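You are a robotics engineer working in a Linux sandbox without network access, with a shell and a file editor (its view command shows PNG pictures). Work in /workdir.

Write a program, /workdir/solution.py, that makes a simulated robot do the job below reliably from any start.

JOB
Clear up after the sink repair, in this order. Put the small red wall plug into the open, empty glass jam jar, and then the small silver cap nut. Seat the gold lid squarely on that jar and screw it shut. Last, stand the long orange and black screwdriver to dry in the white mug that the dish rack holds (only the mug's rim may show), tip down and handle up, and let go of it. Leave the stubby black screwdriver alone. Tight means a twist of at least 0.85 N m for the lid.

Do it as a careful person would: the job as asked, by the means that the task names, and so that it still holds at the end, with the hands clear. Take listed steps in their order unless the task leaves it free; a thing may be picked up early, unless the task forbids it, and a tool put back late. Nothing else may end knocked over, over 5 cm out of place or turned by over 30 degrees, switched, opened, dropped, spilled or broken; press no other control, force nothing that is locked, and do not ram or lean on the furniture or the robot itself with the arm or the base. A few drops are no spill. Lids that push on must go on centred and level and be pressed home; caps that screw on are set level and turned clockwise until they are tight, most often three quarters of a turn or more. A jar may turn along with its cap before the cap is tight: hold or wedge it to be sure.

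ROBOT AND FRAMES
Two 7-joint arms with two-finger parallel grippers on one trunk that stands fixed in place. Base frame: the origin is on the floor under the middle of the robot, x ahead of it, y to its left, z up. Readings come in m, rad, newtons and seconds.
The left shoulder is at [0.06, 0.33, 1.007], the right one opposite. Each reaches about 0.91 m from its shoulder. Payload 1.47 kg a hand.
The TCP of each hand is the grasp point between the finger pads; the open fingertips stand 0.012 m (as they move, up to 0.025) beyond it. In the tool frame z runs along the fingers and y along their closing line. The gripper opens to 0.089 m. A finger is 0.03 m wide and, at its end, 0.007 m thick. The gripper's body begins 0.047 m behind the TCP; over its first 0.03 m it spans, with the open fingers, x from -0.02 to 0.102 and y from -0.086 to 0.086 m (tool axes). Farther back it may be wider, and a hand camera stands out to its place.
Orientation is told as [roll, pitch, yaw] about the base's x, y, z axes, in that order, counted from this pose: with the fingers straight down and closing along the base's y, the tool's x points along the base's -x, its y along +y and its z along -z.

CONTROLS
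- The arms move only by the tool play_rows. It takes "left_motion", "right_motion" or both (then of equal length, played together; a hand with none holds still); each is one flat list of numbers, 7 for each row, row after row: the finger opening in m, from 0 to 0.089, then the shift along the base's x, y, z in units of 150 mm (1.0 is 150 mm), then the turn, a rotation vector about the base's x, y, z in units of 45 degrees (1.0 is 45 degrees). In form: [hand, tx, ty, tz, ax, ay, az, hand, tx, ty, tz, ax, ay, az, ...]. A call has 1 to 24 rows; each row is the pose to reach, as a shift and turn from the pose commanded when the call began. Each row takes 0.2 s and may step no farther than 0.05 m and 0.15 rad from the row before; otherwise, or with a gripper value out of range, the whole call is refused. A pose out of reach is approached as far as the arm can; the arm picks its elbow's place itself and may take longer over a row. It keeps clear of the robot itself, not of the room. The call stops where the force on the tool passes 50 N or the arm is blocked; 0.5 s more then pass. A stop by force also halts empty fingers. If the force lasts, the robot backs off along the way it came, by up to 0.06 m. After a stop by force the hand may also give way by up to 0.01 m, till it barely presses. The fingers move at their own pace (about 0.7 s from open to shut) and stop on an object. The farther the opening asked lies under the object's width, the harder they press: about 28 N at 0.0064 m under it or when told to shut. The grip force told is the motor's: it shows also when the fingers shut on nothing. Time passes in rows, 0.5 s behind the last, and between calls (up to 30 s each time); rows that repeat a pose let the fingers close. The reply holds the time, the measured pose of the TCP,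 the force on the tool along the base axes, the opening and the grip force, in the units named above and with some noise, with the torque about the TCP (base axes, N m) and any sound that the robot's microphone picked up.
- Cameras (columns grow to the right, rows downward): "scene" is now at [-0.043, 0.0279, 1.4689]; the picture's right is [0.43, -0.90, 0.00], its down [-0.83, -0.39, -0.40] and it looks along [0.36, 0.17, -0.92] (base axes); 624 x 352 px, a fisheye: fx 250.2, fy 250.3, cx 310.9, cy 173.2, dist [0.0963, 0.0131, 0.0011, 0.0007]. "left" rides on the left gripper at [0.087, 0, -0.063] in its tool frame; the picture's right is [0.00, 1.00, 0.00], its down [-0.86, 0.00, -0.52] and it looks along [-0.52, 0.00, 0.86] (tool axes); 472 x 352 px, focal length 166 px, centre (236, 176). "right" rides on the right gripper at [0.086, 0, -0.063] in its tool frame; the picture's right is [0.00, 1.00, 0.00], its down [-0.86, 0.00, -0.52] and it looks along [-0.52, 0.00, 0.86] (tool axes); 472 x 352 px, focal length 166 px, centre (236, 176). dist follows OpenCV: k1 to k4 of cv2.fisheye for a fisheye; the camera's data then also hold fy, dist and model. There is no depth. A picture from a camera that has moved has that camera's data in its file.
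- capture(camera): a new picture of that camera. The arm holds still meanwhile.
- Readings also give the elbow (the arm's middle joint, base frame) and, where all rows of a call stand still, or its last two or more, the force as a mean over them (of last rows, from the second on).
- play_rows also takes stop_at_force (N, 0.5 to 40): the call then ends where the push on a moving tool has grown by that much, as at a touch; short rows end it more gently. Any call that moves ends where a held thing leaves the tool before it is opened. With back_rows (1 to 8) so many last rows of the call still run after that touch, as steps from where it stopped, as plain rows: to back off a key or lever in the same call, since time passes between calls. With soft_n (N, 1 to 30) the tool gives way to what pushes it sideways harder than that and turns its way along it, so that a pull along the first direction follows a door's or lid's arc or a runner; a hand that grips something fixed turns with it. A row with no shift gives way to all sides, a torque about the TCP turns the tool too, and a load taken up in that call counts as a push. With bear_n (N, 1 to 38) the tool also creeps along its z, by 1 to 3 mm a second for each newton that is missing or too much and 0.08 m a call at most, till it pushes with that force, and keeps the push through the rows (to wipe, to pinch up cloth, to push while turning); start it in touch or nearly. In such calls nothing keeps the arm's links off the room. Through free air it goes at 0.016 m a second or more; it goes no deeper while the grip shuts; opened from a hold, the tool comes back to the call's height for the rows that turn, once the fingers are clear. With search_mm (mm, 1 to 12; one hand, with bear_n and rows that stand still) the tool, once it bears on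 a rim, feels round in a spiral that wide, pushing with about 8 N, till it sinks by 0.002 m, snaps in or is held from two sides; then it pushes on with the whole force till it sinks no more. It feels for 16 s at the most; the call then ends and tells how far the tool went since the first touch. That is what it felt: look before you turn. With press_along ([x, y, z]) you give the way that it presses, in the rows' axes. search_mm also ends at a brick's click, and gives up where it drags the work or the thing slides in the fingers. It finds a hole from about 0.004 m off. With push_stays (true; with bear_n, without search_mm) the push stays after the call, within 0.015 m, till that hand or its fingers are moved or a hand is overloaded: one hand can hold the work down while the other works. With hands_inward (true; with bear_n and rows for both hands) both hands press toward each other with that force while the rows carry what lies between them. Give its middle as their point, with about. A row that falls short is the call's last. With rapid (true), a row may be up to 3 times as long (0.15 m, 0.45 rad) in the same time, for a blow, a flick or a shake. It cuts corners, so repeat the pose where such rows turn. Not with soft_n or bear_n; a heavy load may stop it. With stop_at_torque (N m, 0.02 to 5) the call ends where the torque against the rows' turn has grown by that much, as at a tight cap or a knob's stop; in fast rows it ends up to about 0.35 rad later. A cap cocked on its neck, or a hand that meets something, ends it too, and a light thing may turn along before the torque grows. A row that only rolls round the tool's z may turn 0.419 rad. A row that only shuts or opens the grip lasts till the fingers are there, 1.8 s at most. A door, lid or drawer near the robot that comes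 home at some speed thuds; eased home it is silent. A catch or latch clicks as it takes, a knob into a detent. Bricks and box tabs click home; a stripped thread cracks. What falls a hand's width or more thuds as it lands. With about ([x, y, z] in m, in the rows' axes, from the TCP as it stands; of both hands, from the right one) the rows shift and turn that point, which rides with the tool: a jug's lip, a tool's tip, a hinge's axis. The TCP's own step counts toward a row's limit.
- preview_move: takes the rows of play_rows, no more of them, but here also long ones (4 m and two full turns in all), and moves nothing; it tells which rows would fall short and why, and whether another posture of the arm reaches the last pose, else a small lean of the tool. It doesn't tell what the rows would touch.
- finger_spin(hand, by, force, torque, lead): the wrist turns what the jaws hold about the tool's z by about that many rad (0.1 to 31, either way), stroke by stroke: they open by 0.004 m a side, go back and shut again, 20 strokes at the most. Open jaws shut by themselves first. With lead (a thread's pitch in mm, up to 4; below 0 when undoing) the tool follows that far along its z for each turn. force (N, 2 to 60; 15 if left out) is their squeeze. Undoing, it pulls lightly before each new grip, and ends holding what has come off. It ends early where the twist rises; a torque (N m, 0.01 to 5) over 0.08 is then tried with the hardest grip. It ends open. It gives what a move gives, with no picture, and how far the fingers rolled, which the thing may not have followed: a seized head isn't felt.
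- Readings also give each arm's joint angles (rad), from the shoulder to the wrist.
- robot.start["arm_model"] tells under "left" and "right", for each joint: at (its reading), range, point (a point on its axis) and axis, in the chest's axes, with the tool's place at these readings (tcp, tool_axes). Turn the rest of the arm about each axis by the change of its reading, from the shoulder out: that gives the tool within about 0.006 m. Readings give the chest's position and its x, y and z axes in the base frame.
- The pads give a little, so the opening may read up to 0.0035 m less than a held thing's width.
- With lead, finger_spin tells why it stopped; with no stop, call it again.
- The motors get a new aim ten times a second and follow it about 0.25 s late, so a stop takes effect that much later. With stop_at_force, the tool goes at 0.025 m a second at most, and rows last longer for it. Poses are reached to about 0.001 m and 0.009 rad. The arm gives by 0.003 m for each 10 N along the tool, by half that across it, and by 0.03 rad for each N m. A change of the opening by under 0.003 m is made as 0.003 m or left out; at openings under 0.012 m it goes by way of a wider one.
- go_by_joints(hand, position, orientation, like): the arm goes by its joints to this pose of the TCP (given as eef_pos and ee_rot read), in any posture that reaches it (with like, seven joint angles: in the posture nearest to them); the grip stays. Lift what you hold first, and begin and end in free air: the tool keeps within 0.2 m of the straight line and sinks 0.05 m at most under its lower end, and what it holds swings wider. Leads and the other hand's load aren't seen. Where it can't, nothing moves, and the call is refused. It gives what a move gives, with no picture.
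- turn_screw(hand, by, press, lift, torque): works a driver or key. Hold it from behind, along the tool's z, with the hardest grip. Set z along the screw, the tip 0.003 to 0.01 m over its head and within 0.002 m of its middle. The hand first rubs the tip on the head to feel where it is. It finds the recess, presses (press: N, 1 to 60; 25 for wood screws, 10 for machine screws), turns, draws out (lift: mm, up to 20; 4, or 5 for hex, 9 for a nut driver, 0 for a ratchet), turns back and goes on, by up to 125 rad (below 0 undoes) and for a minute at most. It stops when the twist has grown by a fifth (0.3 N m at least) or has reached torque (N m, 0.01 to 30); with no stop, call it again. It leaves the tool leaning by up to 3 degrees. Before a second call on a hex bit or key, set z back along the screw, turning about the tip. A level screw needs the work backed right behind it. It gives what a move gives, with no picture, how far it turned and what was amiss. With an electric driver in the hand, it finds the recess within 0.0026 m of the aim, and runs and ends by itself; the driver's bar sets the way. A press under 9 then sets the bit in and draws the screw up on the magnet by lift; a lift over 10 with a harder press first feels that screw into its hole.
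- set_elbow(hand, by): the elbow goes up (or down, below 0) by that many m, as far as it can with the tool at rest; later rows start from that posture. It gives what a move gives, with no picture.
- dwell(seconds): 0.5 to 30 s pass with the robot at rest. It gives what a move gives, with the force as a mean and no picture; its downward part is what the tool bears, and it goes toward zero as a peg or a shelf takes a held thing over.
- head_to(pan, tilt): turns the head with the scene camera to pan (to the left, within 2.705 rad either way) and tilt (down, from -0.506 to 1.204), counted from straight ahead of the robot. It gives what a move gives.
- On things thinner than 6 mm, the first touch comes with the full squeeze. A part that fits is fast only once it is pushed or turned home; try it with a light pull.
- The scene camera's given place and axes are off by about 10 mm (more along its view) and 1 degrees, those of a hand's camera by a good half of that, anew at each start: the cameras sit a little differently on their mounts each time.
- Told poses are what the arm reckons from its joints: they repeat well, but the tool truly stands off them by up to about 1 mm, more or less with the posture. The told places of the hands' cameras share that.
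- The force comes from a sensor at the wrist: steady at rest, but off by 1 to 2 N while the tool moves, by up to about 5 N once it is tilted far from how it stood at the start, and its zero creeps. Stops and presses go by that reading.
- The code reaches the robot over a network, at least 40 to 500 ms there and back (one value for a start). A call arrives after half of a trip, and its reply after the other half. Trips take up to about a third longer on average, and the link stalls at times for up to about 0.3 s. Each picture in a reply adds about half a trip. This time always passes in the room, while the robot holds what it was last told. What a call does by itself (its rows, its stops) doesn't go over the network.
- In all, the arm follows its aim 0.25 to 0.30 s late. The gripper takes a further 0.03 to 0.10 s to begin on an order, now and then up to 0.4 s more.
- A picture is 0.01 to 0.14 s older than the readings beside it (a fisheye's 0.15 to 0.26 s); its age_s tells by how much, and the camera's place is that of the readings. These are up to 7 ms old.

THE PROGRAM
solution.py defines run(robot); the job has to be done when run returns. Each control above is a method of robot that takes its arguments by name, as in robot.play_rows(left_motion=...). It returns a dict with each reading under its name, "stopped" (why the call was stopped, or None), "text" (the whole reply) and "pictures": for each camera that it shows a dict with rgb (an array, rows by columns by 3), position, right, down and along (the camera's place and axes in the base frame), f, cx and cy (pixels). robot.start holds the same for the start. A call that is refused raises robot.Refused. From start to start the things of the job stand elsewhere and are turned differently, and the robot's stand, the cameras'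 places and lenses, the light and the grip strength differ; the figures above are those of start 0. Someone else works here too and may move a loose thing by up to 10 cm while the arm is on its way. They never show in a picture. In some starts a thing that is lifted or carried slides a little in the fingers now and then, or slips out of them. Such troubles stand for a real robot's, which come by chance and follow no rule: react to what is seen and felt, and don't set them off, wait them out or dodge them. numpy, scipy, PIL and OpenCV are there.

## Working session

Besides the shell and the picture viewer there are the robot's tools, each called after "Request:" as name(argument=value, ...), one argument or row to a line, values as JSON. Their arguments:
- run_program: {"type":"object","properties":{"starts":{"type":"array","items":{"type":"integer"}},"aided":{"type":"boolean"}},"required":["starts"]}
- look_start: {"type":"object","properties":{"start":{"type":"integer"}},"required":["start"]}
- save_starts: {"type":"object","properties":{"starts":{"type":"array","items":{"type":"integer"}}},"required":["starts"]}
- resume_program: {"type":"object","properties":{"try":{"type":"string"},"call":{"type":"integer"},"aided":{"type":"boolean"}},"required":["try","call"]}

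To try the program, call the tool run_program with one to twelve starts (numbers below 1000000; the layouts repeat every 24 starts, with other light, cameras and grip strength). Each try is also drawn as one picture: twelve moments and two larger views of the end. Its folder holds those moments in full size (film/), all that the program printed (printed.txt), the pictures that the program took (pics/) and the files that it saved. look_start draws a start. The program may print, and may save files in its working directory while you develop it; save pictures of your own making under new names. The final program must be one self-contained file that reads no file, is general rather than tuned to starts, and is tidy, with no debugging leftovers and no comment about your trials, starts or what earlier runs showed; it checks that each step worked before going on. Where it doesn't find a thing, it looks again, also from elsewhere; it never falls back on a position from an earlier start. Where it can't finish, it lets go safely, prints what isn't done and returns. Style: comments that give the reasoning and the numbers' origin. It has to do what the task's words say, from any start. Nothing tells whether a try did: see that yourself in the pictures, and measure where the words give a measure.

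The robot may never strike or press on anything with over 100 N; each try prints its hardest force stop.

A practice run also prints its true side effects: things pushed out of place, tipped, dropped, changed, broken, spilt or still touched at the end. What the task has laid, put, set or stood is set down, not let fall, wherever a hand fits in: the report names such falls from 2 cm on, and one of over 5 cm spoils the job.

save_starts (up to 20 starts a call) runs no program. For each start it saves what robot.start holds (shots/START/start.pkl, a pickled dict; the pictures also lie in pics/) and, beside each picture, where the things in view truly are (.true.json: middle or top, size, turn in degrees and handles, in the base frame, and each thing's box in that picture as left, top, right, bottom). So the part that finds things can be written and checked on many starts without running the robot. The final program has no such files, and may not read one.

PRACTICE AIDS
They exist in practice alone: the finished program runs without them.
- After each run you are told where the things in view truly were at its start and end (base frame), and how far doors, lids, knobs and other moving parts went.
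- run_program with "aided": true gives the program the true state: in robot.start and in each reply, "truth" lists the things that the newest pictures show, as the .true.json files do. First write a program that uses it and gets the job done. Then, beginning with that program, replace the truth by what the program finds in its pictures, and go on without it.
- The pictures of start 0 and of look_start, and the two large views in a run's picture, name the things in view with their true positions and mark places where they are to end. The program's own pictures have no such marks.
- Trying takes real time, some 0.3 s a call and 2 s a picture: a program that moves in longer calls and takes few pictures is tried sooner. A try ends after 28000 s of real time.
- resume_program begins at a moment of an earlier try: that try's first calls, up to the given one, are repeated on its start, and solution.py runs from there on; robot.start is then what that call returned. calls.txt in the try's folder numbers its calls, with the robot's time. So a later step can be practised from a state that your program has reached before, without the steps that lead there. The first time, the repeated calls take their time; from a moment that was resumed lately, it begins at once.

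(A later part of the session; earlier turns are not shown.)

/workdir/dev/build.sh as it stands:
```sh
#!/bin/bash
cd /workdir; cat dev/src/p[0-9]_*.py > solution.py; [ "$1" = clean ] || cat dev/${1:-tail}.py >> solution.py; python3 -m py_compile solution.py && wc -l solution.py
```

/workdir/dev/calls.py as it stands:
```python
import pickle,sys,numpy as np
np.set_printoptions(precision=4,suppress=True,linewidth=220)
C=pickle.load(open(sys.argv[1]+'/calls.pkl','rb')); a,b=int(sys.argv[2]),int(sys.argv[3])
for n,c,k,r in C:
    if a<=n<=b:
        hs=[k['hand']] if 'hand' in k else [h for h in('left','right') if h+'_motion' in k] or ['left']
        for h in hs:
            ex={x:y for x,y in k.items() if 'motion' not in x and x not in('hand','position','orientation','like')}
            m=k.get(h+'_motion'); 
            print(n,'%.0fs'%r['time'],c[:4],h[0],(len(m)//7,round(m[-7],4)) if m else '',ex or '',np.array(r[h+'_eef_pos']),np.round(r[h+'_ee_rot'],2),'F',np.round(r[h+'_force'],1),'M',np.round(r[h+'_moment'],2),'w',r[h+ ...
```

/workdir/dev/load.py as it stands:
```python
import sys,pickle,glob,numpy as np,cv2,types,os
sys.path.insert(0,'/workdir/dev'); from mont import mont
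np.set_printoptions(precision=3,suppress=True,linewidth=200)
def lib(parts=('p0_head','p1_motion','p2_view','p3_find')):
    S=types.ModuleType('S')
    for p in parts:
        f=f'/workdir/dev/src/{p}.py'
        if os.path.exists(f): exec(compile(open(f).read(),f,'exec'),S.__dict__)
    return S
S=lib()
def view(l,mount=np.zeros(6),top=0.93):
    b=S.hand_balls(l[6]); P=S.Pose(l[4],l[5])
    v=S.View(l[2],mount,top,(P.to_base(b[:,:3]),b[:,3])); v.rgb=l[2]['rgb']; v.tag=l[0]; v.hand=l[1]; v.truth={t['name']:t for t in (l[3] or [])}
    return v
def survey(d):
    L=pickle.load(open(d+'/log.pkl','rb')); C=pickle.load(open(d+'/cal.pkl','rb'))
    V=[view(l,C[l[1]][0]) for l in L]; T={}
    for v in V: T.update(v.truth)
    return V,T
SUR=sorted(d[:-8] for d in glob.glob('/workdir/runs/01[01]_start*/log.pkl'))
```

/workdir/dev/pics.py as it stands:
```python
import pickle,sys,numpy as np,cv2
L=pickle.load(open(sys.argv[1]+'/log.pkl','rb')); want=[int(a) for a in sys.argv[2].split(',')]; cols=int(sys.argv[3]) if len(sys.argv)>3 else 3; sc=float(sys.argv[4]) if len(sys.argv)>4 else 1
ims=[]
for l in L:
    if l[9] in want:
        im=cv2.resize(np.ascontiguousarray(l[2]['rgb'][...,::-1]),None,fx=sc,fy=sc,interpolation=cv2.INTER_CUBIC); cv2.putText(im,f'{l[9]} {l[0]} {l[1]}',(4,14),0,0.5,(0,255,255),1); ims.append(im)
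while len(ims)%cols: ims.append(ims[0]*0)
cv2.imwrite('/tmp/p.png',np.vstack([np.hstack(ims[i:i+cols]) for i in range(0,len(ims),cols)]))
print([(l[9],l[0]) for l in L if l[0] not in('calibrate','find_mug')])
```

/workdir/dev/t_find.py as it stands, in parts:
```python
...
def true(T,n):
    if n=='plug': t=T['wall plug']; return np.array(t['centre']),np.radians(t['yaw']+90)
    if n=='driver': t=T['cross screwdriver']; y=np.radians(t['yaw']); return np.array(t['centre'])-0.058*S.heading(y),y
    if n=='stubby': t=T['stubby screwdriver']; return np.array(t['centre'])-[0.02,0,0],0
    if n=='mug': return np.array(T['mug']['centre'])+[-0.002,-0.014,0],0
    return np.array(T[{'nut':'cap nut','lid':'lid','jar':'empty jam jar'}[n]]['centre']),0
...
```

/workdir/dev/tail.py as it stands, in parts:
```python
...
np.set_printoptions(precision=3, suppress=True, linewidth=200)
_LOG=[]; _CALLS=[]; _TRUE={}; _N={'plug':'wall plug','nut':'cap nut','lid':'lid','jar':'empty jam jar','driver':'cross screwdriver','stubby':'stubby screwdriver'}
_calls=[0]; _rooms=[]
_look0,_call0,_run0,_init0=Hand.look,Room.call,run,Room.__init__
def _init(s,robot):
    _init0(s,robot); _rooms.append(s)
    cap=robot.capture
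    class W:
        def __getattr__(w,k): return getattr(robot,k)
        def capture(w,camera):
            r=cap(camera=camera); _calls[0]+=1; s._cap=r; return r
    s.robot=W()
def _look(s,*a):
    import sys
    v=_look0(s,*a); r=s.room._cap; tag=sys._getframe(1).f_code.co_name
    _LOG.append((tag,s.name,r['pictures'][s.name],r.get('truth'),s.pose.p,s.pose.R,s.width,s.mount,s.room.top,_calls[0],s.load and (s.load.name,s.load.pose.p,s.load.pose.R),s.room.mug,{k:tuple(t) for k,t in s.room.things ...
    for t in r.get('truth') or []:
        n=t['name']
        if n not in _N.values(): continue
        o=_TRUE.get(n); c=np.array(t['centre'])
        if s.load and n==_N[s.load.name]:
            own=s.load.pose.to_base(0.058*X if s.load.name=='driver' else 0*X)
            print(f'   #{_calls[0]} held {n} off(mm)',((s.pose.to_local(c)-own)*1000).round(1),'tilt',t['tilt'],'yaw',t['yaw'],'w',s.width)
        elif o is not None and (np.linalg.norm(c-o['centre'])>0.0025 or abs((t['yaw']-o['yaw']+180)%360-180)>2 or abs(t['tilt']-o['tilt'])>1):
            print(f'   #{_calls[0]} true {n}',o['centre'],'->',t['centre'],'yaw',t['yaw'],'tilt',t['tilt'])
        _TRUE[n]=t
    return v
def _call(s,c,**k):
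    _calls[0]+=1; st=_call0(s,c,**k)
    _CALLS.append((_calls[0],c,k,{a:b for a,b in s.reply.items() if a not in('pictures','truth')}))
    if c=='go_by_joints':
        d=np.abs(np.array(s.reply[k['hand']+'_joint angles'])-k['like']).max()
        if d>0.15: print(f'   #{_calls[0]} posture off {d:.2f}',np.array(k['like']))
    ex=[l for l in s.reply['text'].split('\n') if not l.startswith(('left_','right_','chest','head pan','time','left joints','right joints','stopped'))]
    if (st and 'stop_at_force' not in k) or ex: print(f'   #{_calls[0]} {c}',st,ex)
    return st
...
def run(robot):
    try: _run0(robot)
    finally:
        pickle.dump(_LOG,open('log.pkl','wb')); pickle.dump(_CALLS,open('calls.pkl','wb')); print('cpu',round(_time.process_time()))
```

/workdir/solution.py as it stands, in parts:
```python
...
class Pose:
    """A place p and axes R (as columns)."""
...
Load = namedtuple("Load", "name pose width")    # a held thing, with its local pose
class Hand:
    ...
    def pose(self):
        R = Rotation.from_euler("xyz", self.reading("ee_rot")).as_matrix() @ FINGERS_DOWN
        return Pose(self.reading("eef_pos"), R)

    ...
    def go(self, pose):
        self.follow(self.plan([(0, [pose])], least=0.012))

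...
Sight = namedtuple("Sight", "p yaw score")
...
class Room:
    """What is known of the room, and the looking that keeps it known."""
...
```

Request:
run_program(
  starts=[0,13],
  aided=true,
)

```text
start 0: the program ran to its end; ended at 340 s after 213 calls; force stops 0; side effects: none; picture: runs/015_start0/film.png
truly, at the start (base frame, m): wall plug middle [0.426, 0.092, 0.935], turned -113.0 degrees; empty jam jar middle [0.394, -0.103, 0.979], turned -117.0 degrees; cap nut middle [0.554, -0.064, 0.938], turned -40.0 degrees; cross screwdriver middle [0.47, 0.19, 0.945], turned 0.0 degrees; lid middle [0.47, 0.01, 0.937], turned 0.0 degrees; stubby screwdriver middle [0.44, -0.26, 0.946], turned 0.0 degrees; mug middle [0.737, 0.214, 1.005], turned 100.0 degrees
truly, at the end (base frame, m): wall plug middle [0.386, -0.123, 0.938], turned 167.0 degrees; empty jam jar middle [0.394, -0.102, 0.979], turned -118.0 degrees; cap nut middle [0.389, -0.106, 0.942], turned -73.0 degrees; cross screwdriver middle [0.704, 0.179, 1.064], turned 50.0 degrees; stubby screwdriver middle [0.44, -0.26, 0.946], turned 0.0 degrees; grey bowl middle [0.685, -0.453, 0.962], turned 0.0 degrees
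truly, parts that move: glass wall cupboard flap turns from 0 (shut) to 85 (open) degrees: 0 at the start, 0 to 0 on the way, 0 at the end; sink tap spout turns from 0 (shut) to 60 (open) degrees: 0 at the start, 0 to 0 on the way, 0 at the end; sink tap lever turns from 0 (shut) to 40 (open) degrees: 0 at the start, 0 to 0 on the way, 0 at the end
-> [0.386, -0.124, 0.938] yaw 171.0 tilt 90
   #123 true lid [0.394, -0.103, 1.024] -> [0.393, -0.103, 1.024] yaw -69.0 tilt 0
turn 0.40 torque 0.97 [0.  0.  5.7] -0.77 25.4 28.5 0.0639
   #129 true lid [0.393, -0.103, 1.024] -> [0.394, -0.103, 1.024] yaw -74.0 tilt 0
turn 0.50 torque 1.01 [ 0.  -0.2  5.9] -0.81 25.5 27.9 0.0639
   #131 true wall plug [0.386, -0.124, 0.938] -> [0.386, -0.124, 0.938] yaw 168.0 tilt 90
   #131 true lid [0.394, -0.103, 1.024] -> [0.394, -0.103, 1.024] yaw -80.0 tilt 0
turn 0.60 torque 0.61 [0.2 0.5 5.9] -0.47 27.8 27.8 0.0648
turn 0.40 torque 0.49 [0.9 1.2 5.3] -0.3 28.2 27.3 0.0639
turn 0.50 torque 1.06 [1.2 0.6 6.9] -0.93 28.1 28.0 0.0639
   #141 true wall plug [0.385, -0.124, 0.938] -> [0.385, -0.124, 0.938] yaw 166.0 tilt 90
turn 0.60 torque 0.60 [2.3 3.4 6.3] -0.48 27.2 27.8 0.0645
   #143 true wall plug [0.385, -0.124, 0.938] -> [0.385, -0.124, 0.938] yaw 176.0 tilt 90
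turn 0.40 torque 0.48 [-0.7 -1.9  6.5] -0.29 27.9 28.4 0.0639
   #149 true wall plug [0.385, -0.124, 0.938] -> [0.385, -0.123, 0.938] yaw 164.0 tilt 90
turn 0.50 torque 1.02 [ 0.  -0.5  6.4] -0.85 28.3 27.5 0.0639
   #151 true wall plug [0.385, -0.123, 0.938] -> [0.385, -0.123, 0.938] yaw 167.0 tilt 90
turn 0.60 torque 0.60 [-1.   1.9  6. ] -0.5 27.5 27.6 0.0645
turn 0.40 torque 0.48 [-1.3 -2.1  6.9] -0.35 27.7 28.0 0.0639
turn 0.50 torque 1.00 [-0.1 -0.2  4.8] -0.83 27.9 28.0 0.0639
turn 0.60 torque 0.59 [-0.5  2.1  5.7] -0.5 27.4 27.7 0.0645
   #163 true wall plug [0.385, -0.123, 0.938] -> [0.385, -0.123, 0.938] yaw 171.0 tilt 90
turn 0.40 torque 0.52 [ 0.8 -1.1  6.2] -0.34 27.9 27.9 0.0639
turn 0.50 torque 1.00 [ 0.5 -0.4  6.1] -0.85 27.6 27.4 0.0639
   #171 true wall plug [0.385, -0.123, 0.938] -> [0.385, -0.123, 0.938] yaw 166.0 tilt 90
turn 0.60 torque 0.61 [-0.1  2.1  5.6] -0.51 28.0 28.2 0.0645
   #173 true wall plug [0.385, -0.123, 0.938] -> [0.385, -0.123, 0.938] yaw 170.0 tilt 90
   #182 true wall plug [0.385, -0.123, 0.938] -> [0.386, -0.123, 0.938] yaw 167.0 tilt 90
azimuth -0.7999999999999998 [ 0.702 -0.501 -0.494  2.142  1.196  0.508 -1.504]
   #197 held cross screwdriver off(mm) [ 9.   1.2 -1.7] tilt 90 yaw -135.0 w 0.0336
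   #199 held cross screwdriver off(mm) [ 8.7  1.6 -1.1] tilt 90 yaw -137.0 w 0.0336
rail 0.001100000000000101
floor -0.005600000000000049
   #206 held cross screwdriver off(mm) [ 8.9  0.8 -1.9] tilt 94 yaw 22.0 w 0.0336
   #210 true cross screwdriver [0.702, 0.178, 1.077] -> [0.704, 0.179, 1.064] yaw 50.0 tilt 88
cpu 44

start 13: the program ran to its end; ended at 207 s after 126 calls; force stops 0; side effects: none; picture: runs/015_start13/film.png
truly, at the start (base frame, m): wall plug middle [0.423, 0.072, 0.935], turned -145.0 degrees; empty jam jar middle [0.516, -0.209, 0.979], turned -8.0 degrees; cap nut middle [0.588, -0.099, 0.938], turned -31.0 degrees; cross screwdriver middle [0.533, 0.155, 0.945], turned 164.0 degrees; lid middle [0.52, -0.04, 0.937], turned 0.0 degrees; stubby screwdriver middle [0.49, -0.31, 0.946], turned 0.0 degrees
truly, at the end (base frame, m): empty jam jar middle [0.512, -0.21, 0.979], turned -18.0 degrees; cap nut middle [0.511, -0.21, 0.942], turned -97.0 degrees; cross screwdriver middle [0.533, 0.155, 0.945], turned 164.0 degrees; lid middle [0.512, -0.21, 1.024], turned -106.0 degrees; stubby screwdriver middle [0.49, -0.31, 0.946], turned 0.0 degrees; dip bowl middle [0.705, -0.305, 0.96], turned 0.0 degrees; round table mat middle [0.725, -0.315, 0.931], turned 0.0 degrees; frying pan middle [0.61, -0.1, 0.703], turned 60.0 degrees; pistachio middle [0.735, -0.469, 0.943], turned 116.0 degrees; pistachio middle [0.724, -0.484, 0.941], turned -148.0 degrees; grey bowl middle [0.735, -0.503, 0.962], turned 0.0 degrees; pistachio middle [0.743, -0.49, 0.941], turned 145.0 degrees; pistachio middle [0.736, -0.503, 0.941], turned 92.0 degrees; pistachio middle [0.754, -0.484, 0.942], turned 155.0 degrees; pistachio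 middle [0.726, -0.516, 0.941], turned -33.0 degrees; nylon skimmer middle [0.885, -0.216, 1.091], turned -74.0 degrees
truly, parts that move: glass wall cupboard flap turns from 0 (shut) to 85 (open) degrees: 0 at the start, 0 to 0 on the way, 0 at the end; sink tap spout turns from 0 (shut) to 60 (open) degrees: 0 at the start, 0 to 0 on the way, 0 at the end
plug: no hand can bring the plug to the jar
plug: no hand can bring the plug to the jar
plug: no hand can bring the plug to the jar
plug: no hand can bring the plug to the jar
   #48 held cap nut off(mm) [ 0.   0.2 -1.9] tilt 1 yaw -91.0 w 0.0163
shut 0.0204 0.0
   #54 true cap nut [0.516, -0.211, 1.103] -> [0.515, -0.209, 0.942] yaw -87.0 tilt 0
   #68 held lid off(mm) [0.9 0.2 0.5] tilt 0 yaw 7.0 w 0.0644
seat 0.0017008298791913712
   #76 true lid [0.516, -0.164, 1.096] -> [0.516, -0.21, 1.025] yaw 7.0 tilt 0
hold 0.0751 23.9 -0.05000000000000093 [ 1.262  0.578 -0.155  1.681 -1.733  1.065  2.283]
stroke 0.5999999999999998 [-0.001 -0.002  0.   ]
turn 0.40 torque 0.06 [-0.2  0.   5.5] -0.02 24.1 23.9 0.0648
   #92 true lid [0.515, -0.21, 1.025] -> [0.515, -0.21, 1.025] yaw -16.0 tilt 0
turn 0.60 torque 0.05 [0.7 0.1 5.8] 0.03 24.0 23.8 0.0644
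   #94 true lid [0.515, -0.21, 1.025] -> [0.515, -0.21, 1.025] yaw -27.0 tilt 0
turn 0.40 torque 0.06 [-1.3  0.9  5.4] 0.03 23.9 24.0 0.0636
   #100 true lid [0.515, -0.21, 1.025] -> [0.516, -0.21, 1.025] yaw -51.0 tilt 0
turn 0.60 torque -0.01 [-0.8  0.7  6.7] 0.15 23.5 24.1 0.0636
   #102 true lid [0.516, -0.21, 1.025] -> [0.515, -0.21, 1.024] yaw -62.0 tilt 0
turn 0.40 torque 0.52 [ 1.1 -0.7  5.9] -0.43 23.6 23.9 0.0644
   #108 true lid [0.515, -0.21, 1.024] -> [0.515, -0.21, 1.024] yaw -84.0 tilt 0
turn 0.50 torque 0.72 [ 0.8 -0.9  5.5] -0.64 23.6 24.3 0.0644
   #110 true lid [0.515, -0.21, 1.024] -> [0.515, -0.21, 1.024] yaw -90.0 tilt 0
turn 0.60 torque 0.69 [-1.3 -0.5  4.9] -0.65 22.4 24.0 0.0639
turn 0.40 torque 0.91 [ 0.2 -4.3  6.1] -0.79 21.6 22.3 0.0636
   #118 true empty jam jar [0.516, -0.21, 0.979] -> [0.513, -0.211, 0.979] yaw -13.0 tilt 0
   #118 true cap nut [0.515, -0.21, 0.942] -> [0.512, -0.211, 0.942] yaw -92.0 tilt 0
   #118 true lid [0.516, -0.21, 1.024] -> [0.513, -0.21, 1.024] yaw -101.0 tilt 0
turn 0.50 torque 0.87 [ 1.2 -2.2  5.6] -0.83 21.7 23.9 0.0636
   #120 true empty jam jar [0.513, -0.211, 0.979] -> [0.513, -0.209, 0.979] yaw -19.0 tilt 0
   #120 true cap nut [0.512, -0.211, 0.942] -> [0.512, -0.209, 0.942] yaw -99.0 tilt 0
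   #120 true lid [0.513, -0.21, 1.024] -> [0.513, -0.209, 1.024] yaw -108.0 tilt 0
driver: the left hand has no room or reach for its next pose
driver: the left hand has no room or reach for its next pose
driver: the left hand has no room or reach for its next pose
driver: the left hand has no room or reach for its next pose
cpu 39
```

View /workdir/runs/015_start0/film.png

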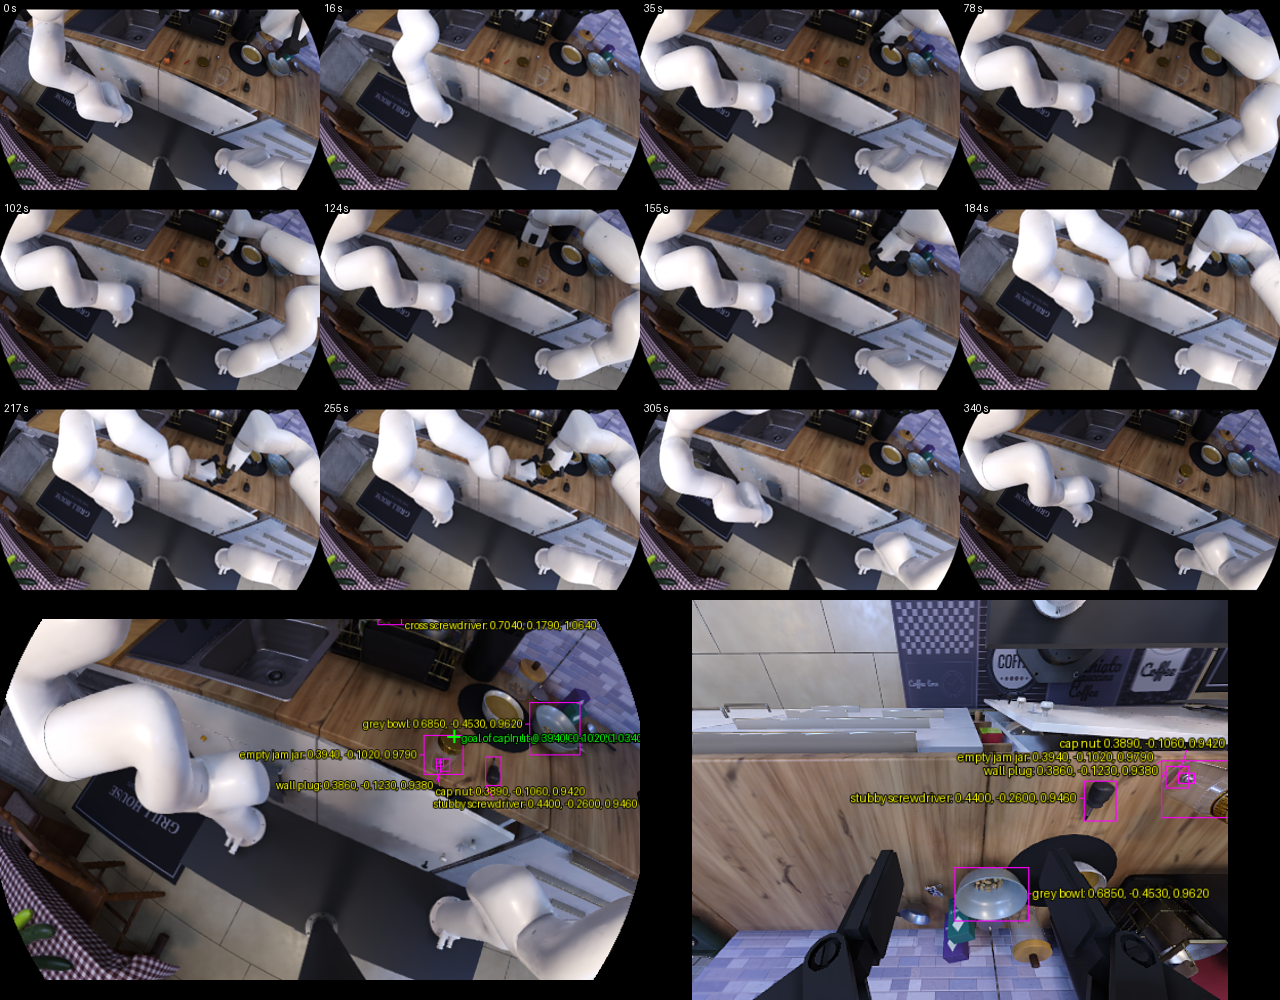

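```bash
cd /workdir; python3 - <<'E'
p='dev/tail.py'; s=open(p).read()
s=s.replace("_CALLS.append((_calls[0],c,k,{a:b for a,b in s.reply.items() if a not in('pictures','truth')}))","_CALLS.append((_calls[0],c,k,{a:b for a,b in s.reply.items() if a not in('pictures','truth')})); _STATE[_calls[0]]=_snap(s)")
s=s.replace("_LOG=[]; _CALLS=[];","_LOG=[]; _CALLS=[]; _STATE={};")
s=s.replace("def _init(s,robot):","""def _snap(s):
    return dict(top=s.top,mug=s.mug,things={k:tuple(t) for k,t in s.things.items()},loose=set(s.loose),
        hands={h.name:(h.mount,h.asked,h.load and (h.load.name,h.load.pose.p,h.load.pose.R,h.load.width)) for h in (s.left,s.right)},
        start={k:s.robot.start[k] for k in('arm_model','chest position','chest axes')})
def _restore(robot,st,n):
    robot.start.update(st['start']); s=Room(robot); s.top,s.mug,s.loose,s.surveyed=st['top'],st['mug'],st['loose'],True
    s.things={k:Sight(*t) for k,t in st['things'].items()}; _calls[0]=n
    for h in (s.left,s.right):
        h.mount,h.asked,l=st['hands'][h.name]; h.load=l and Load(l[0],Pose(l[1],l[2]),l[3])
    return s
def _init(s,robot):""")
s=s.replace("pickle.dump(_CALLS,open('calls.pkl','wb'));","pickle.dump(_CALLS,open('calls.pkl','wb')); pickle.dump(_STATE,open('state.pkl','wb'));")
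s=s.replace("elif o is not None and (np.linalg.norm(c-o['centre'])>0.0025 or abs((t['yaw']-o['yaw']+180)%360-180)>2 or abs(t['tilt']-o['tilt'])>1):","elif o is not None and (np.linalg.norm(c-o['centre'])>0.004 or (n not in('wall plug','cap nut') and (abs((t['yaw']-o['yaw']+180)%360-180)>2 or abs(t['tilt']-o['tilt'])>1))):")
open(p,'w').write(s)
E
cat > dev/mkres.py <<'E'
"""mkres.py RUN CALL script.py : solution = parts + tail + saved state + script (defines go(room))"""
import sys,pickle,base64,os
run,n,script=sys.argv[1],int(sys.argv[2]),sys.argv[3]
ST=pickle.load(open(f'/workdir/runs/{run}/state.pkl','rb')); st=ST[max(k for k in ST if k<=n)]
os.system('/workdir/dev/build.sh >/dev/null')
with open('/workdir/solution.py','a') as f:
    f.write(open(script).read())
    f.write(f"\nimport base64\ndef _run0(robot):\n    go(_restore(robot,pickle.loads(base64.b64decode({base64.b64encode(pickle.dumps(st))!r})),{n}))\n")
E
python3 dev/calls.py runs/015_start13 76 92 | cut -c1-150;  python3 dev/calls.py runs/015_start0 186 213 | cut -c1-190
```

```text
77 141s go_b r   [ 0.3296 -0.5201  1.2005] [ 0. -0. -0.] F [ 0.3 -0.4 -0.2] M [ 0.04  0.05 -0.01] w 0.0843 0.1 
78 142s play l (1, 0.089)  [0.3305 0.5195 1.2005] [ 0.   0.  -0.7] F [-0.3  0.2  0.2] M [-0.05 -0.03  0.  ] w 0.0887 0.1 
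79 144s go_b l   [0.5397 0.3341 1.2362] [ 0.47  0.62 -1.35] F [-0.6  0.1  0.3] M [-0.02  0.01 -0.05] w 0.0887 0.0 
80 146s go_b l   [ 0.4414 -0.2047  1.0562] [0.03 1.45 3.13] F [-0.3 -0.4 -0.1] M [-0.06  0.08  0.06] w 0.0887 0.1 
81 147s play l (2, 0.089)  [ 0.4417 -0.205   0.9975] [0.   1.45 3.08] F [-0.2 -0.3  0.1] M [-0.06  0.1   0.04] w 0.0887 0.2 
82 151s play l (7, 0.089) {'stop_at_force': 3} [ 0.5107 -0.2086  0.9891] [-0.01  1.45  3.08] F [-0.1  0.  -0.1] M [-0.06  0.07  0.  ] w 0.0887 0.0 
83 153s play l (1, 0.0)  [ 0.5111 -0.2095  0.9892] [-0.02  1.45  3.07] F [0.1 0.6 0. ] M [0.05 0.05 0.05] w 0.0751 23.9 
84 155s play r (1, 0.082)  [ 0.3303 -0.52    1.2005] [ 0. -0.  0.] F [ 0.  -0.2 -0.1] M [0.02 0.01 0.01] w 0.0813 0.0 
85 159s go_b r   [ 0.5158 -0.2083  1.1191] [ 0.   -0.    3.09] F [-0.1 -0.3  0. ] M [ 0.04 -0.01  0.  ] w 0.0813 0.0 
87 160s play r (2, 0.082)  [ 0.5145 -0.2117  1.0697] [ 0.   -0.    3.09] F [-0.3 -0.3  0.3] M [ 0.04 -0.04  0.  ] w 0.0813 0.1 
88 161s play r (4, 0.082)  [ 0.5146 -0.2106  1.0396] [-0.    0.    3.08] F [ 0.2 -0.3  0.1] M [0.03 0.03 0.01] w 0.0813 0.0 
89 162s play r (1, 0.082)  [ 0.5151 -0.2104  1.0397] [ 0.   -0.    3.09] F [ 0.  -0.1 -0.2] M [0.01 0.02 0.  ] w 0.0813 0.0 
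90 164s play r (1, 0.0)  [ 0.515  -0.2103  1.0398] [0.01 0.   3.09] F [ 0.1 -0.2  2.5] M [-0.04  0.06  0.  ] w 0.0648 23.5 
91 166s play r (8, 0.0) {'bear_n': 6} [ 0.5151 -0.2103  1.0395] [0.   0.   2.69] F [-0.2  0.   5.5] M [-0.22  0.11  0.06] w 0.0648 24.1 
187 287s go_b l   [0.3925 0.1903 1.0433] [ 0.   -0.18 -0.05] F [0.3 0.4 0. ] M [-0.04  0.08 -0.01] w 0.0579 0.1 
188 288s play l (1, 0.058)  [0.3924 0.1903 1.0433] [ 0.   -0.18 -0.05] F [ 0.3  0.5 -0.1] M [-0.06  0.07 -0.01] w 0.0579 0.1 
190 291s play l (1, 0.058)  [0.4034 0.1901 1.0436] [ 0.   -0.16 -0.01] F [0.3 0.7 0.3] M [-0.09  0.07 -0.01] w 0.0579 0.1 
191 295s play l (9, 0.058) {'stop_at_force': 3.0} [0.4177 0.1897 0.9591] [ 0.   -0.17 -0.01] F [-0.3  0.1  0.2] M [ 0.   -0.01  0.  ] w 0.0579 0.2 
192 297s play l (10, 0.058) {'stop_at_force': 3.0} [0.4192 0.1894 0.954 ] [ 0.   -0.17 -0.01] F [0.1 0.4 0.9] M [-0.03  0.05 -0.01] w 0.0579 0.0 stopped in row 6 (left ha
193 298s play l (1, 0.058)  [0.4188 0.1895 0.9601] [ 0.   -0.17 -0.01] F [0.2 0.1 0.3] M [0.01 0.07 0.  ] w 0.0579 0.0 
194 299s play l (1, 0.0)  [0.4189 0.1896 0.9602] [ 0.   -0.17 -0.01] F [0.  0.  0.3] M [0.01 0.06 0.  ] w 0.0336 27.9 
195 301s play l (6, 0.0)  [0.4045 0.19   1.0427] [-0.   -0.17 -0.01] F [-0.3  0.4 -0.7] M [-0.04  0.02 -0.01] w 0.0336 28.1 
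196 305s go_b l   [0.5637 0.2092 1.2834] [-0.    1.4   2.34] F [-1.   0.5 -0.4] M [ 0.06  0.13 -0.02] w 0.0336 27.9 
198 308s play l (9, 0.0)  [0.7245 0.2108 1.2828] [-0.01  1.4   2.33] F [-0.8  0.9  0.2] M [ 0.11  0.19 -0.07] w 0.0336 28.3 
200 313s play l (11, 0.0) {'stop_at_force': 3} [0.7074 0.2011 1.1817] [-0.66  1.4   1.69] F [-0.9  0.9 -0.3] M [ 0.06  0.17 -0.08] w 0.0336 27.9 
201 316s play l (12, 0.0) {'stop_at_force': 3} [0.687  0.1838 1.1292] [-1.12  1.34  1.23] F [-1.2  0.7 -0.3] M [ 0.05  0.17 -0.03] w 0.0336 27.6 
202 318s play l (11, 0.0) {'stop_at_force': 2} [0.6809 0.1845 1.1291] [-1.13  1.33  1.22] F [0.2 1.1 0.5] M [ 0.11  0.13 -0.07] w 0.0336 28.0 stopped in row 7 (left ha
203 319s play l (1, 0.0)  [0.6816 0.1836 1.1286] [-1.14  1.34  1.2 ] F [-0.6  1.6 -0.2] M [ 0.12  0.16 -0.08] w 0.0336 28.2 
204 320s play l (1, 0.0) {'stop_at_force': 3.0} [0.682  0.1842 1.127 ] [-1.15  1.34  1.19] F [-0.3  1.2  0.4] M [ 0.1   0.16 -0.06] w 0.0336 27.9 
205 321s play l (14, 0.0) {'stop_at_force': 3.0} [0.6823 0.1844 1.1262] [-1.15  1.34  1.19] F [-0.3  0.9  1.6] M [ 0.11  0.14 -0.02] w 0.0336 27.8 stopped in row 4 (left ha
207 323s play l (1, 0.0386)  [0.6814 0.1838 1.1262] [-1.15  1.34  1.19] F [-0.9  0.4  0.8] M [ 0.1   0.19 -0.05] w 0.0384 0.1 
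208 324s play l (1, 0.0536)  [0.6815 0.1838 1.1264] [-1.15  1.34  1.19] F [-0.9  0.4  0.9] M [ 0.1   0.18 -0.03] w 0.0537 0.1 
209 326s play l (6, 0.0536)  [0.6253 0.2401 1.1434] [-1.15  1.34  1.19] F [-1.1  1.   0.7] M [ 0.08  0.18 -0.06] w 0.0537 0.0 
211 336s dwel l  {'seconds': 10} [0.6256 0.24   1.1438] [-1.15  1.34  1.19] F [-1.3  0.9  0.6] M [ 0.06  0.16 -0.04] w 0.0537 0.1 
213 340s go_b l   [0.3295 0.5205 1.2015] [ 0.    0.   -2.79] F [-0.3  0.  -0.1] M [ 0.   -0.03  0.01] w 0.0537 0.1 
```

```bash
cd /workdir; python3 - <<'E'
import pickle,numpy as np
np.set_printoptions(precision=3,suppress=True,linewidth=200)
for r in('015_start13','015_start0'):
    ST=pickle.load(open(f'runs/{r}/state.pkl','rb')); last=None
    for k in sorted(ST):
        t=ST[k]['things']; s=' '.join(f"{n}:{v[0][:2]}/{np.degrees(v[1]):.0f}/{v[2]:.2f}" for n,v in t.items())
        if s!=last: print(k,s); last=s
E
python3 dev/pics.py runs/015_start0 189,197,199,206,210,212
```

```text
[(35, 'take'), (43, 'over_jar'), (49, 'put_in_jar'), (52, 'take'), (60, 'over_jar'), (66, 'put_in_jar'), (69, 'take'), (78, 'over_jar'), (80, 'over_jar'), (88, 'see_lid_on_jar'), (97, 'see_lid_on_jar'), (103, 'screw_lid'), (105, 'screw_lid'), (111, 'screw_lid'), (113, 'screw_lid'), (119, 'screw_lid'), (121, 'screw_lid'), (123, 'screw_lid'), (129, 'screw_lid'), (131, 'screw_lid'), (133, 'screw_lid'), (139, 'screw_lid'), (141, 'screw_lid'), (143, 'screw_lid'), (149, 'screw_lid'), (151, 'screw_lid'), (153, 'screw_lid'), (159, 'screw_lid'), (161, 'screw_lid'), (163, 'screw_lid'), (169, 'screw_lid'), (171, 'screw_lid'), (173, 'screw_lid'), (182, 'stand_driver'), (186, 'take'), (189, 'take'), (197, 'stand_driver'), (199, 'stand_driver'), (206, 'stand_driver'), (210, 'stand_driver'), (212, 'stand_driver')]Traceback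 (most recent call last):
  File "<stdin>", line 4, in <module>
FileNotFoundError: [Errno 2] No such file or directory: 'runs/015_start13/state.pkl'
```

View /tmp/p.png

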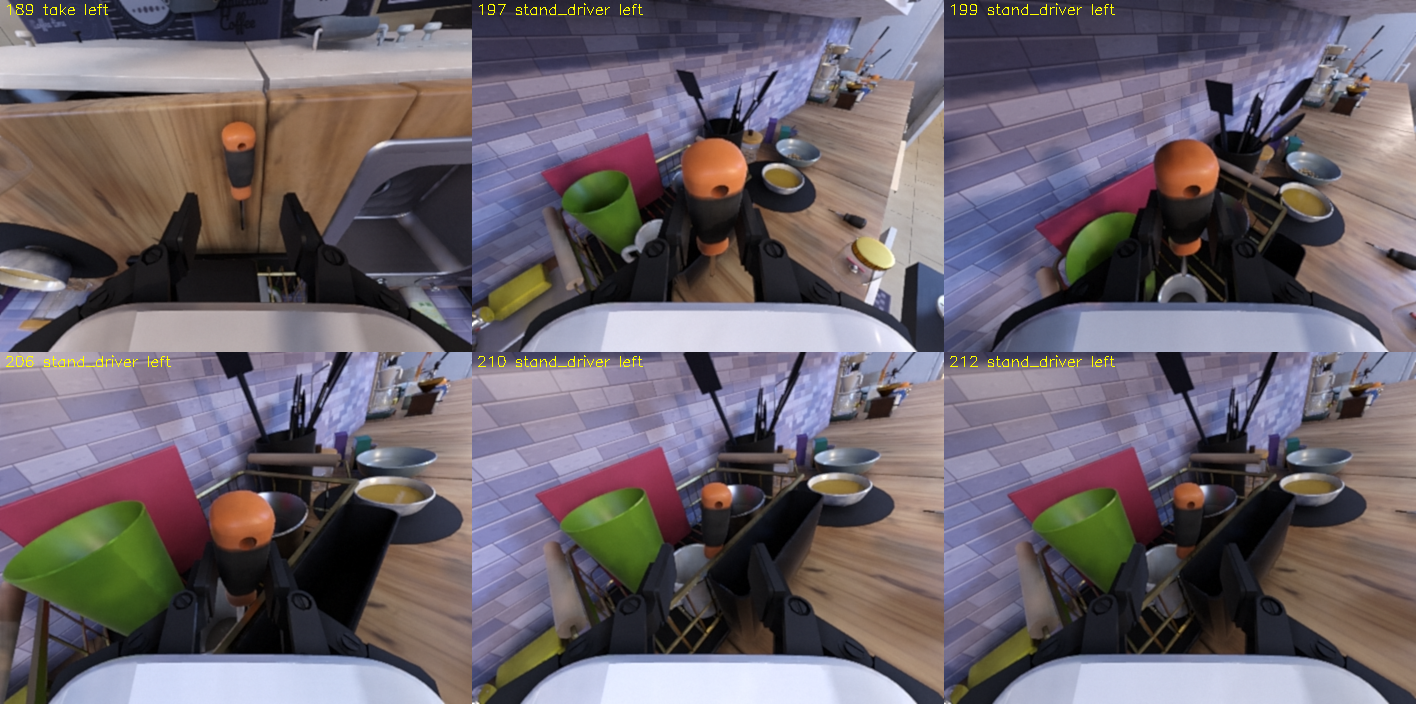

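```bash
cd /workdir; cat dev/lay.py | head -30; python3 - <<'E'
import pickle,numpy as np
np.set_printoptions(precision=3,suppress=True,linewidth=200)
L=pickle.load(open('runs/015_start13/log.pkl','rb')); last=None
for l in L:
    s=' '.join(f"{n}:{v[0][:2]}/{np.degrees(v[1]):.0f}/{v[2]:.2f}" for n,v in l[12].items())
    if s!=last: print(l[9],s); last=s
E
python3 - <<'E'
import json,glob
for n in range(24):
    T={}
    for f in glob.glob(f'/workdir/shots/{n}/**/*.true.json',recursive=True):
        d=json.load(open(f)); d=d if isinstance(d,list) else d.get('things',d)
        for t in d: T[t['name']]=t
    print(n,[k for k in('wall plug','cap nut','lid','empty jam jar','cross screwdriver','stubby screwdriver','mug') if k not in T],end='; ')
E
```

```text
import json,pickle,glob,numpy as np
for s in list(range(28))+[48,49]:
    T={}
    for f in glob.glob(f'shots/{s}/pics/*.true.json'):
        for t in json.load(open(f))['things']: T[t['name']]=t
    d=pickle.load(open(f'shots/{s}/start.pkl','rb'))
    print('==',s,'L',d['left_eef_pos'],d['left_ee_rot'],'R',d['right_eef_pos'],d['right_ee_rot'],'chest',d['chest position'],d['chest axes'][0],'head',d['head pan, tilt'], 'f',d['pictures']['scene']['f'],d['pictures']['left']['f'],d['pictures']['right']['f'])
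    for n in sorted(T):
        t=T[n]; print('   %-20s'%n,t['centre'],t['size'],t['yaw'],t['tilt'],t['foot_top_z'],t.get('handles',''))
3 
35 driver:[0.59  0.137]/163/0.90 stubby:[ 0.472 -0.312]/3/0.91 jar:[ 0.516 -0.21 ]/0/0.90 lid:[ 0.521 -0.04 ]/0/0.81 plug:[0.424 0.071]/124/0.88 nut:[ 0.587 -0.099]/0/0.79
40 driver:[0.589 0.14 ]/165/0.52 stubby:[0.391 0.011]/73/0.70 jar:[ 0.516 -0.21 ]/0/0.90 lid:[ 0.521 -0.04 ]/0/0.81 plug:[0.424 0.072]/126/0.87 nut:[ 0.587 -0.099]/0/0.79
48 driver:[0.589 0.14 ]/165/0.52 stubby:[ 0.413 -0.222]/86/0.60 jar:[ 0.516 -0.21 ]/0/0.90 lid:[ 0.521 -0.04 ]/0/0.81 plug:[0.424 0.072]/126/0.87
54 driver:[0.589 0.14 ]/165/0.52 stubby:[ 0.472 -0.312]/2/0.90 jar:[ 0.516 -0.209]/0/0.70 lid:[ 0.521 -0.04 ]/0/0.81 plug:[0.423 0.071]/126/0.84
60 driver:[0.589 0.14 ]/165/0.52 stubby:[0.394 0.041]/82/0.76 jar:[ 0.516 -0.209]/0/0.70 lid:[ 0.521 -0.039]/0/0.77 plug:[0.424 0.071]/127/0.88
68 driver:[0.589 0.14 ]/165/0.52 stubby:[ 0.394 -0.095]/288/0.71 jar:[ 0.516 -0.209]/0/0.70 plug:[0.424 0.071]/127/0.88
76 driver:[0.589 0.14 ]/165/0.52 stubby:[ 0.785 -0.217]/140/0.76 jar:[ 0.516 -0.209]/0/0.86 plug:[0.424 0.071]/127/0.88
86 driver:[0.589 0.14 ]/165/0.52 stubby:[ 0.785 -0.217]/140/0.76 jar:[ 0.516 -0.209]/0/0.84 plug:[0.424 0.071]/127/0.88
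92 driver:[0.589 0.14 ]/165/0.52 stubby:[ 0.785 -0.217]/140/0.76 jar:[ 0.515 -0.211]/0/0.70 plug:[0.424 0.071]/127/0.88
0 []; 1 ['mug']; 2 ['mug']; 3 ['mug']; 4 ['stubby screwdriver', 'mug']; 5 ['mug']; 6 []; 7 ['lid', 'stubby screwdriver', 'mug']; 8 ['mug']; 9 ['mug']; 10 ['mug']; 11 ['mug']; 12 []; 13 ['mug']; 14 ['mug']; 15 ['cap nut', 'lid', 'stubby screwdriver', 'mug']; 16 ['mug']; 17 ['mug']; 18 []; 19 []; 20 ['mug']; 21 ['mug']; 22 ['mug']; 23 ['stubby screwdriver', 'mug']; 
```

```bash
cd /workdir; python3 dev/calls.py runs/015_start13 26 36 | cut -c1-150; cat > dev/t_plan.py <<'E'
"""offline: whole job with a kinematic robot and perfect sight"""
import sys,os,json,time; sys.path.insert(0,'/workdir/dev')
from load import *
from fake import Fake
NAMES={'plug':'wall plug','nut':'cap nut','lid':'lid','jar':'empty jam jar','driver':'cross screwdriver','stubby':'stubby screwdriver'}
def layout(n):
    T={}
    for m in (n,n+24,n+48):
        for f in glob.glob(f'/workdir/shots/{m}/pics/*.true.json'):
            for t in json.load(open(f))['things']: T[t['name']]=t
    for d in glob.glob(f'/workdir/runs/*_start{n}/log.pkl'):
        for l in pickle.load(open(d,'rb'))[:14]:
            for t in (l[3] or []) if len(l)>3 and isinstance(l[3],list) else []: T.setdefault(t['name'],t)
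    return T
if __name__=='__main__':
    out={}
    for n in range(24):
        T=layout(n); b=T.get('dip bowl')
        if b: off=np.array(b['centre'][:2])-[0.655,-0.255]
        elif 'dish rack' in T: off=np.array(T['dish rack']['centre'][:2])-[0.782,0.127]
        else: off=None
        print(n,off,[k for k,v in NAMES.items() if v not in T])
        if off is None: continue
        d={k:(T[v]['centre'][:2],T[v]['yaw']) for k,v in NAMES.items() if v in T}
        d.setdefault('lid',(list(off+[0.47,0.01]),0)); d.setdefault('stubby',(list(off+[0.44,-0.26]),0)); d.setdefault('nut',(list(off+[0.55,-0.06]),0))
        d['mug']=list(off+[0.735,0.2]); out[n]=d
    pickle.dump(out,open('/workdir/dev/layouts.pkl','wb'))
    for n,d in out.items(): print(n,' '.join(f"{k}:{np.round(np.array(v[0])-d['mug']+[0.735,0.2],2)}{v[1]:.0f}" for k,v in d.items() if k!='mug'),np.round(d['mug'],3))
E
python3 dev/t_plan.py | tail -24
```

```text
27 36s go_b r   [ 0.4698 -0.1199  1.1306] [ 0.   0.2 -2.6] F [0.1 0.1 0.4] M [-0.01  0.03  0.  ] w 0.0887 0.0 
29 38s go_b r   [ 0.4903 -0.1999  1.1603] [0.   0.45 3.08] F [ 0.2  0.  -0.2] M [-0.02  0.03  0.01] w 0.0887 0.1 
31 40s go_b r   [ 0.4898 -0.1596  1.1402] [-0.    0.1   1.88] F [-0.1 -0.4 -0.1] M [ 0.05 -0.02  0.  ] w 0.0887 0.0 
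33 63s go_b r   [0.425  0.0697 1.0409] [0.   0.   2.16] F [ 0.1 -0.3  0.2] M [0.05 0.03 0.  ] w 0.0887 0.1 
34 66s play r (1, 0.03)  [0.4244 0.0708 1.041 ] [0.   0.   2.16] F [ 0.2 -0.4  0.2] M [0.06 0.04 0.  ] w 0.0296 0.1 
36 71s go_b r   [ 0.331  -0.5199  1.1993] [ 0.  0. -0.] F [ 0.2 -0.1  0.2] M [0.01 0.04 0.  ] w 0.0296 0.2 
14 None []
15 None ['nut', 'lid', 'stubby']
16 None []
17 None []
18 [ 0.  -0.1] []
19 [ 0.   -0.05] []
20 [0.05 0.  ] []
21 [ 0.05 -0.05] []
22 None []
23 [ 0.05 -0.05] []
0 plug:[0.43 0.09]-113 nut:[ 0.55 -0.06]-40 lid:[0.47 0.01]0 jar:[ 0.39 -0.1 ]-117 driver:[0.47 0.19]0 stubby:[ 0.44 -0.26]0 [0.735 0.2  ]
1 plug:[0.4  0.04]109 nut:[ 0.6  -0.04]-164 lid:[0.47 0.01]0 jar:[ 0.4  -0.19]3 driver:[0.49 0.16]-96 stubby:[ 0.44 -0.26]0 [0.785 0.15 ]
2 plug:[ 0.57 -0.07]-18 nut:[0.39 0.09]162 lid:[0.47 0.01]0 jar:[ 0.43 -0.16]20 driver:[0.56 0.08]-94 stubby:[ 0.44 -0.26]0 [0.835 0.1  ]
3 plug:[0.39 0.04]-113 nut:[ 0.58 -0.07]-28 lid:[0.47 0.01]0 jar:[ 0.41 -0.18]-136 driver:[0.42 0.16]122 stubby:[ 0.44 -0.26]0 [0.835 0.15 ]
4 plug:[ 0.38 -0.1 ]-100 nut:[0.55 0.1 ]-152 lid:[0.47 0.01]0 jar:[ 0.46 -0.13]-121 driver:[0.47 0.2 ]165 stubby:[ 0.44 -0.26]0 [0.835 0.15 ]
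6 plug:[0.4  0.06]-148 nut:[ 0.57 -0.06]169 lid:[0.47 0.01]0 jar:[ 0.44 -0.12]-76 driver:[0.45 0.2 ]134 stubby:[ 0.44 -0.26]0 [0.735 0.1  ]
8 plug:[ 0.38 -0.08]-66 nut:[0.55 0.05]9 lid:[0.47 0.01]0 jar:[ 0.44 -0.18]103 driver:[0.38 0.16]-87 stubby:[ 0.44 -0.26]0 [0.835 0.1  ]
12 plug:[ 0.44 -0.07]73 nut:[0.39 0.07]164 lid:[0.47 0.01]0 jar:[ 0.46 -0.15]156 driver:[0.47 0.19]0 stubby:[ 0.44 -0.26]0 [0.735 0.15 ]
13 plug:[0.37 0.12]-145 nut:[ 0.54 -0.05]-31 lid:[0.47 0.01]0 jar:[ 0.47 -0.16]-8 driver:[0.48 0.2 ]164 stubby:[ 0.44 -0.26]0 [0.785 0.15 ]
18 plug:[0.38 0.2 ]-147 nut:[ 0.54 -0.03]-145 lid:[0.47 0.01]0 jar:[ 0.45 -0.11]-174 driver:[ 0.37 -0.  ]89 stubby:[ 0.44 -0.26]0 [0.735 0.1  ]
19 plug:[ 0.39 -0.04]-55 nut:[ 0.56 -0.04]7 lid:[0.47 0.01]0 jar:[ 0.46 -0.08]-87 driver:[0.41 0.18]-75 stubby:[ 0.44 -0.26]0 [0.735 0.15 ]
20 plug:[0.37 0.13]-76 nut:[ 0.51 -0.07]-77 lid:[0.47 0.01]0 jar:[ 0.4  -0.17]-32 driver:[0.44 0.2 ]-166 stubby:[ 0.44 -0.26]0 [0.785 0.2  ]
21 plug:[0.48 0.08]-106 nut:[0.58 0.12]168 lid:[0.47 0.01]0 jar:[ 0.46 -0.12]15 driver:[0.47 0.19]0 stubby:[ 0.44 -0.26]0 [0.785 0.15 ]
23 plug:[0.4  0.09]152 nut:[ 0.56 -0.1 ]103 lid:[0.47 0.01]0 jar:[ 0.43 -0.09]-116 driver:[0.54 0.18]121 stubby:[ 0.44 -0.26]0 [0.785 0.15 ]
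```

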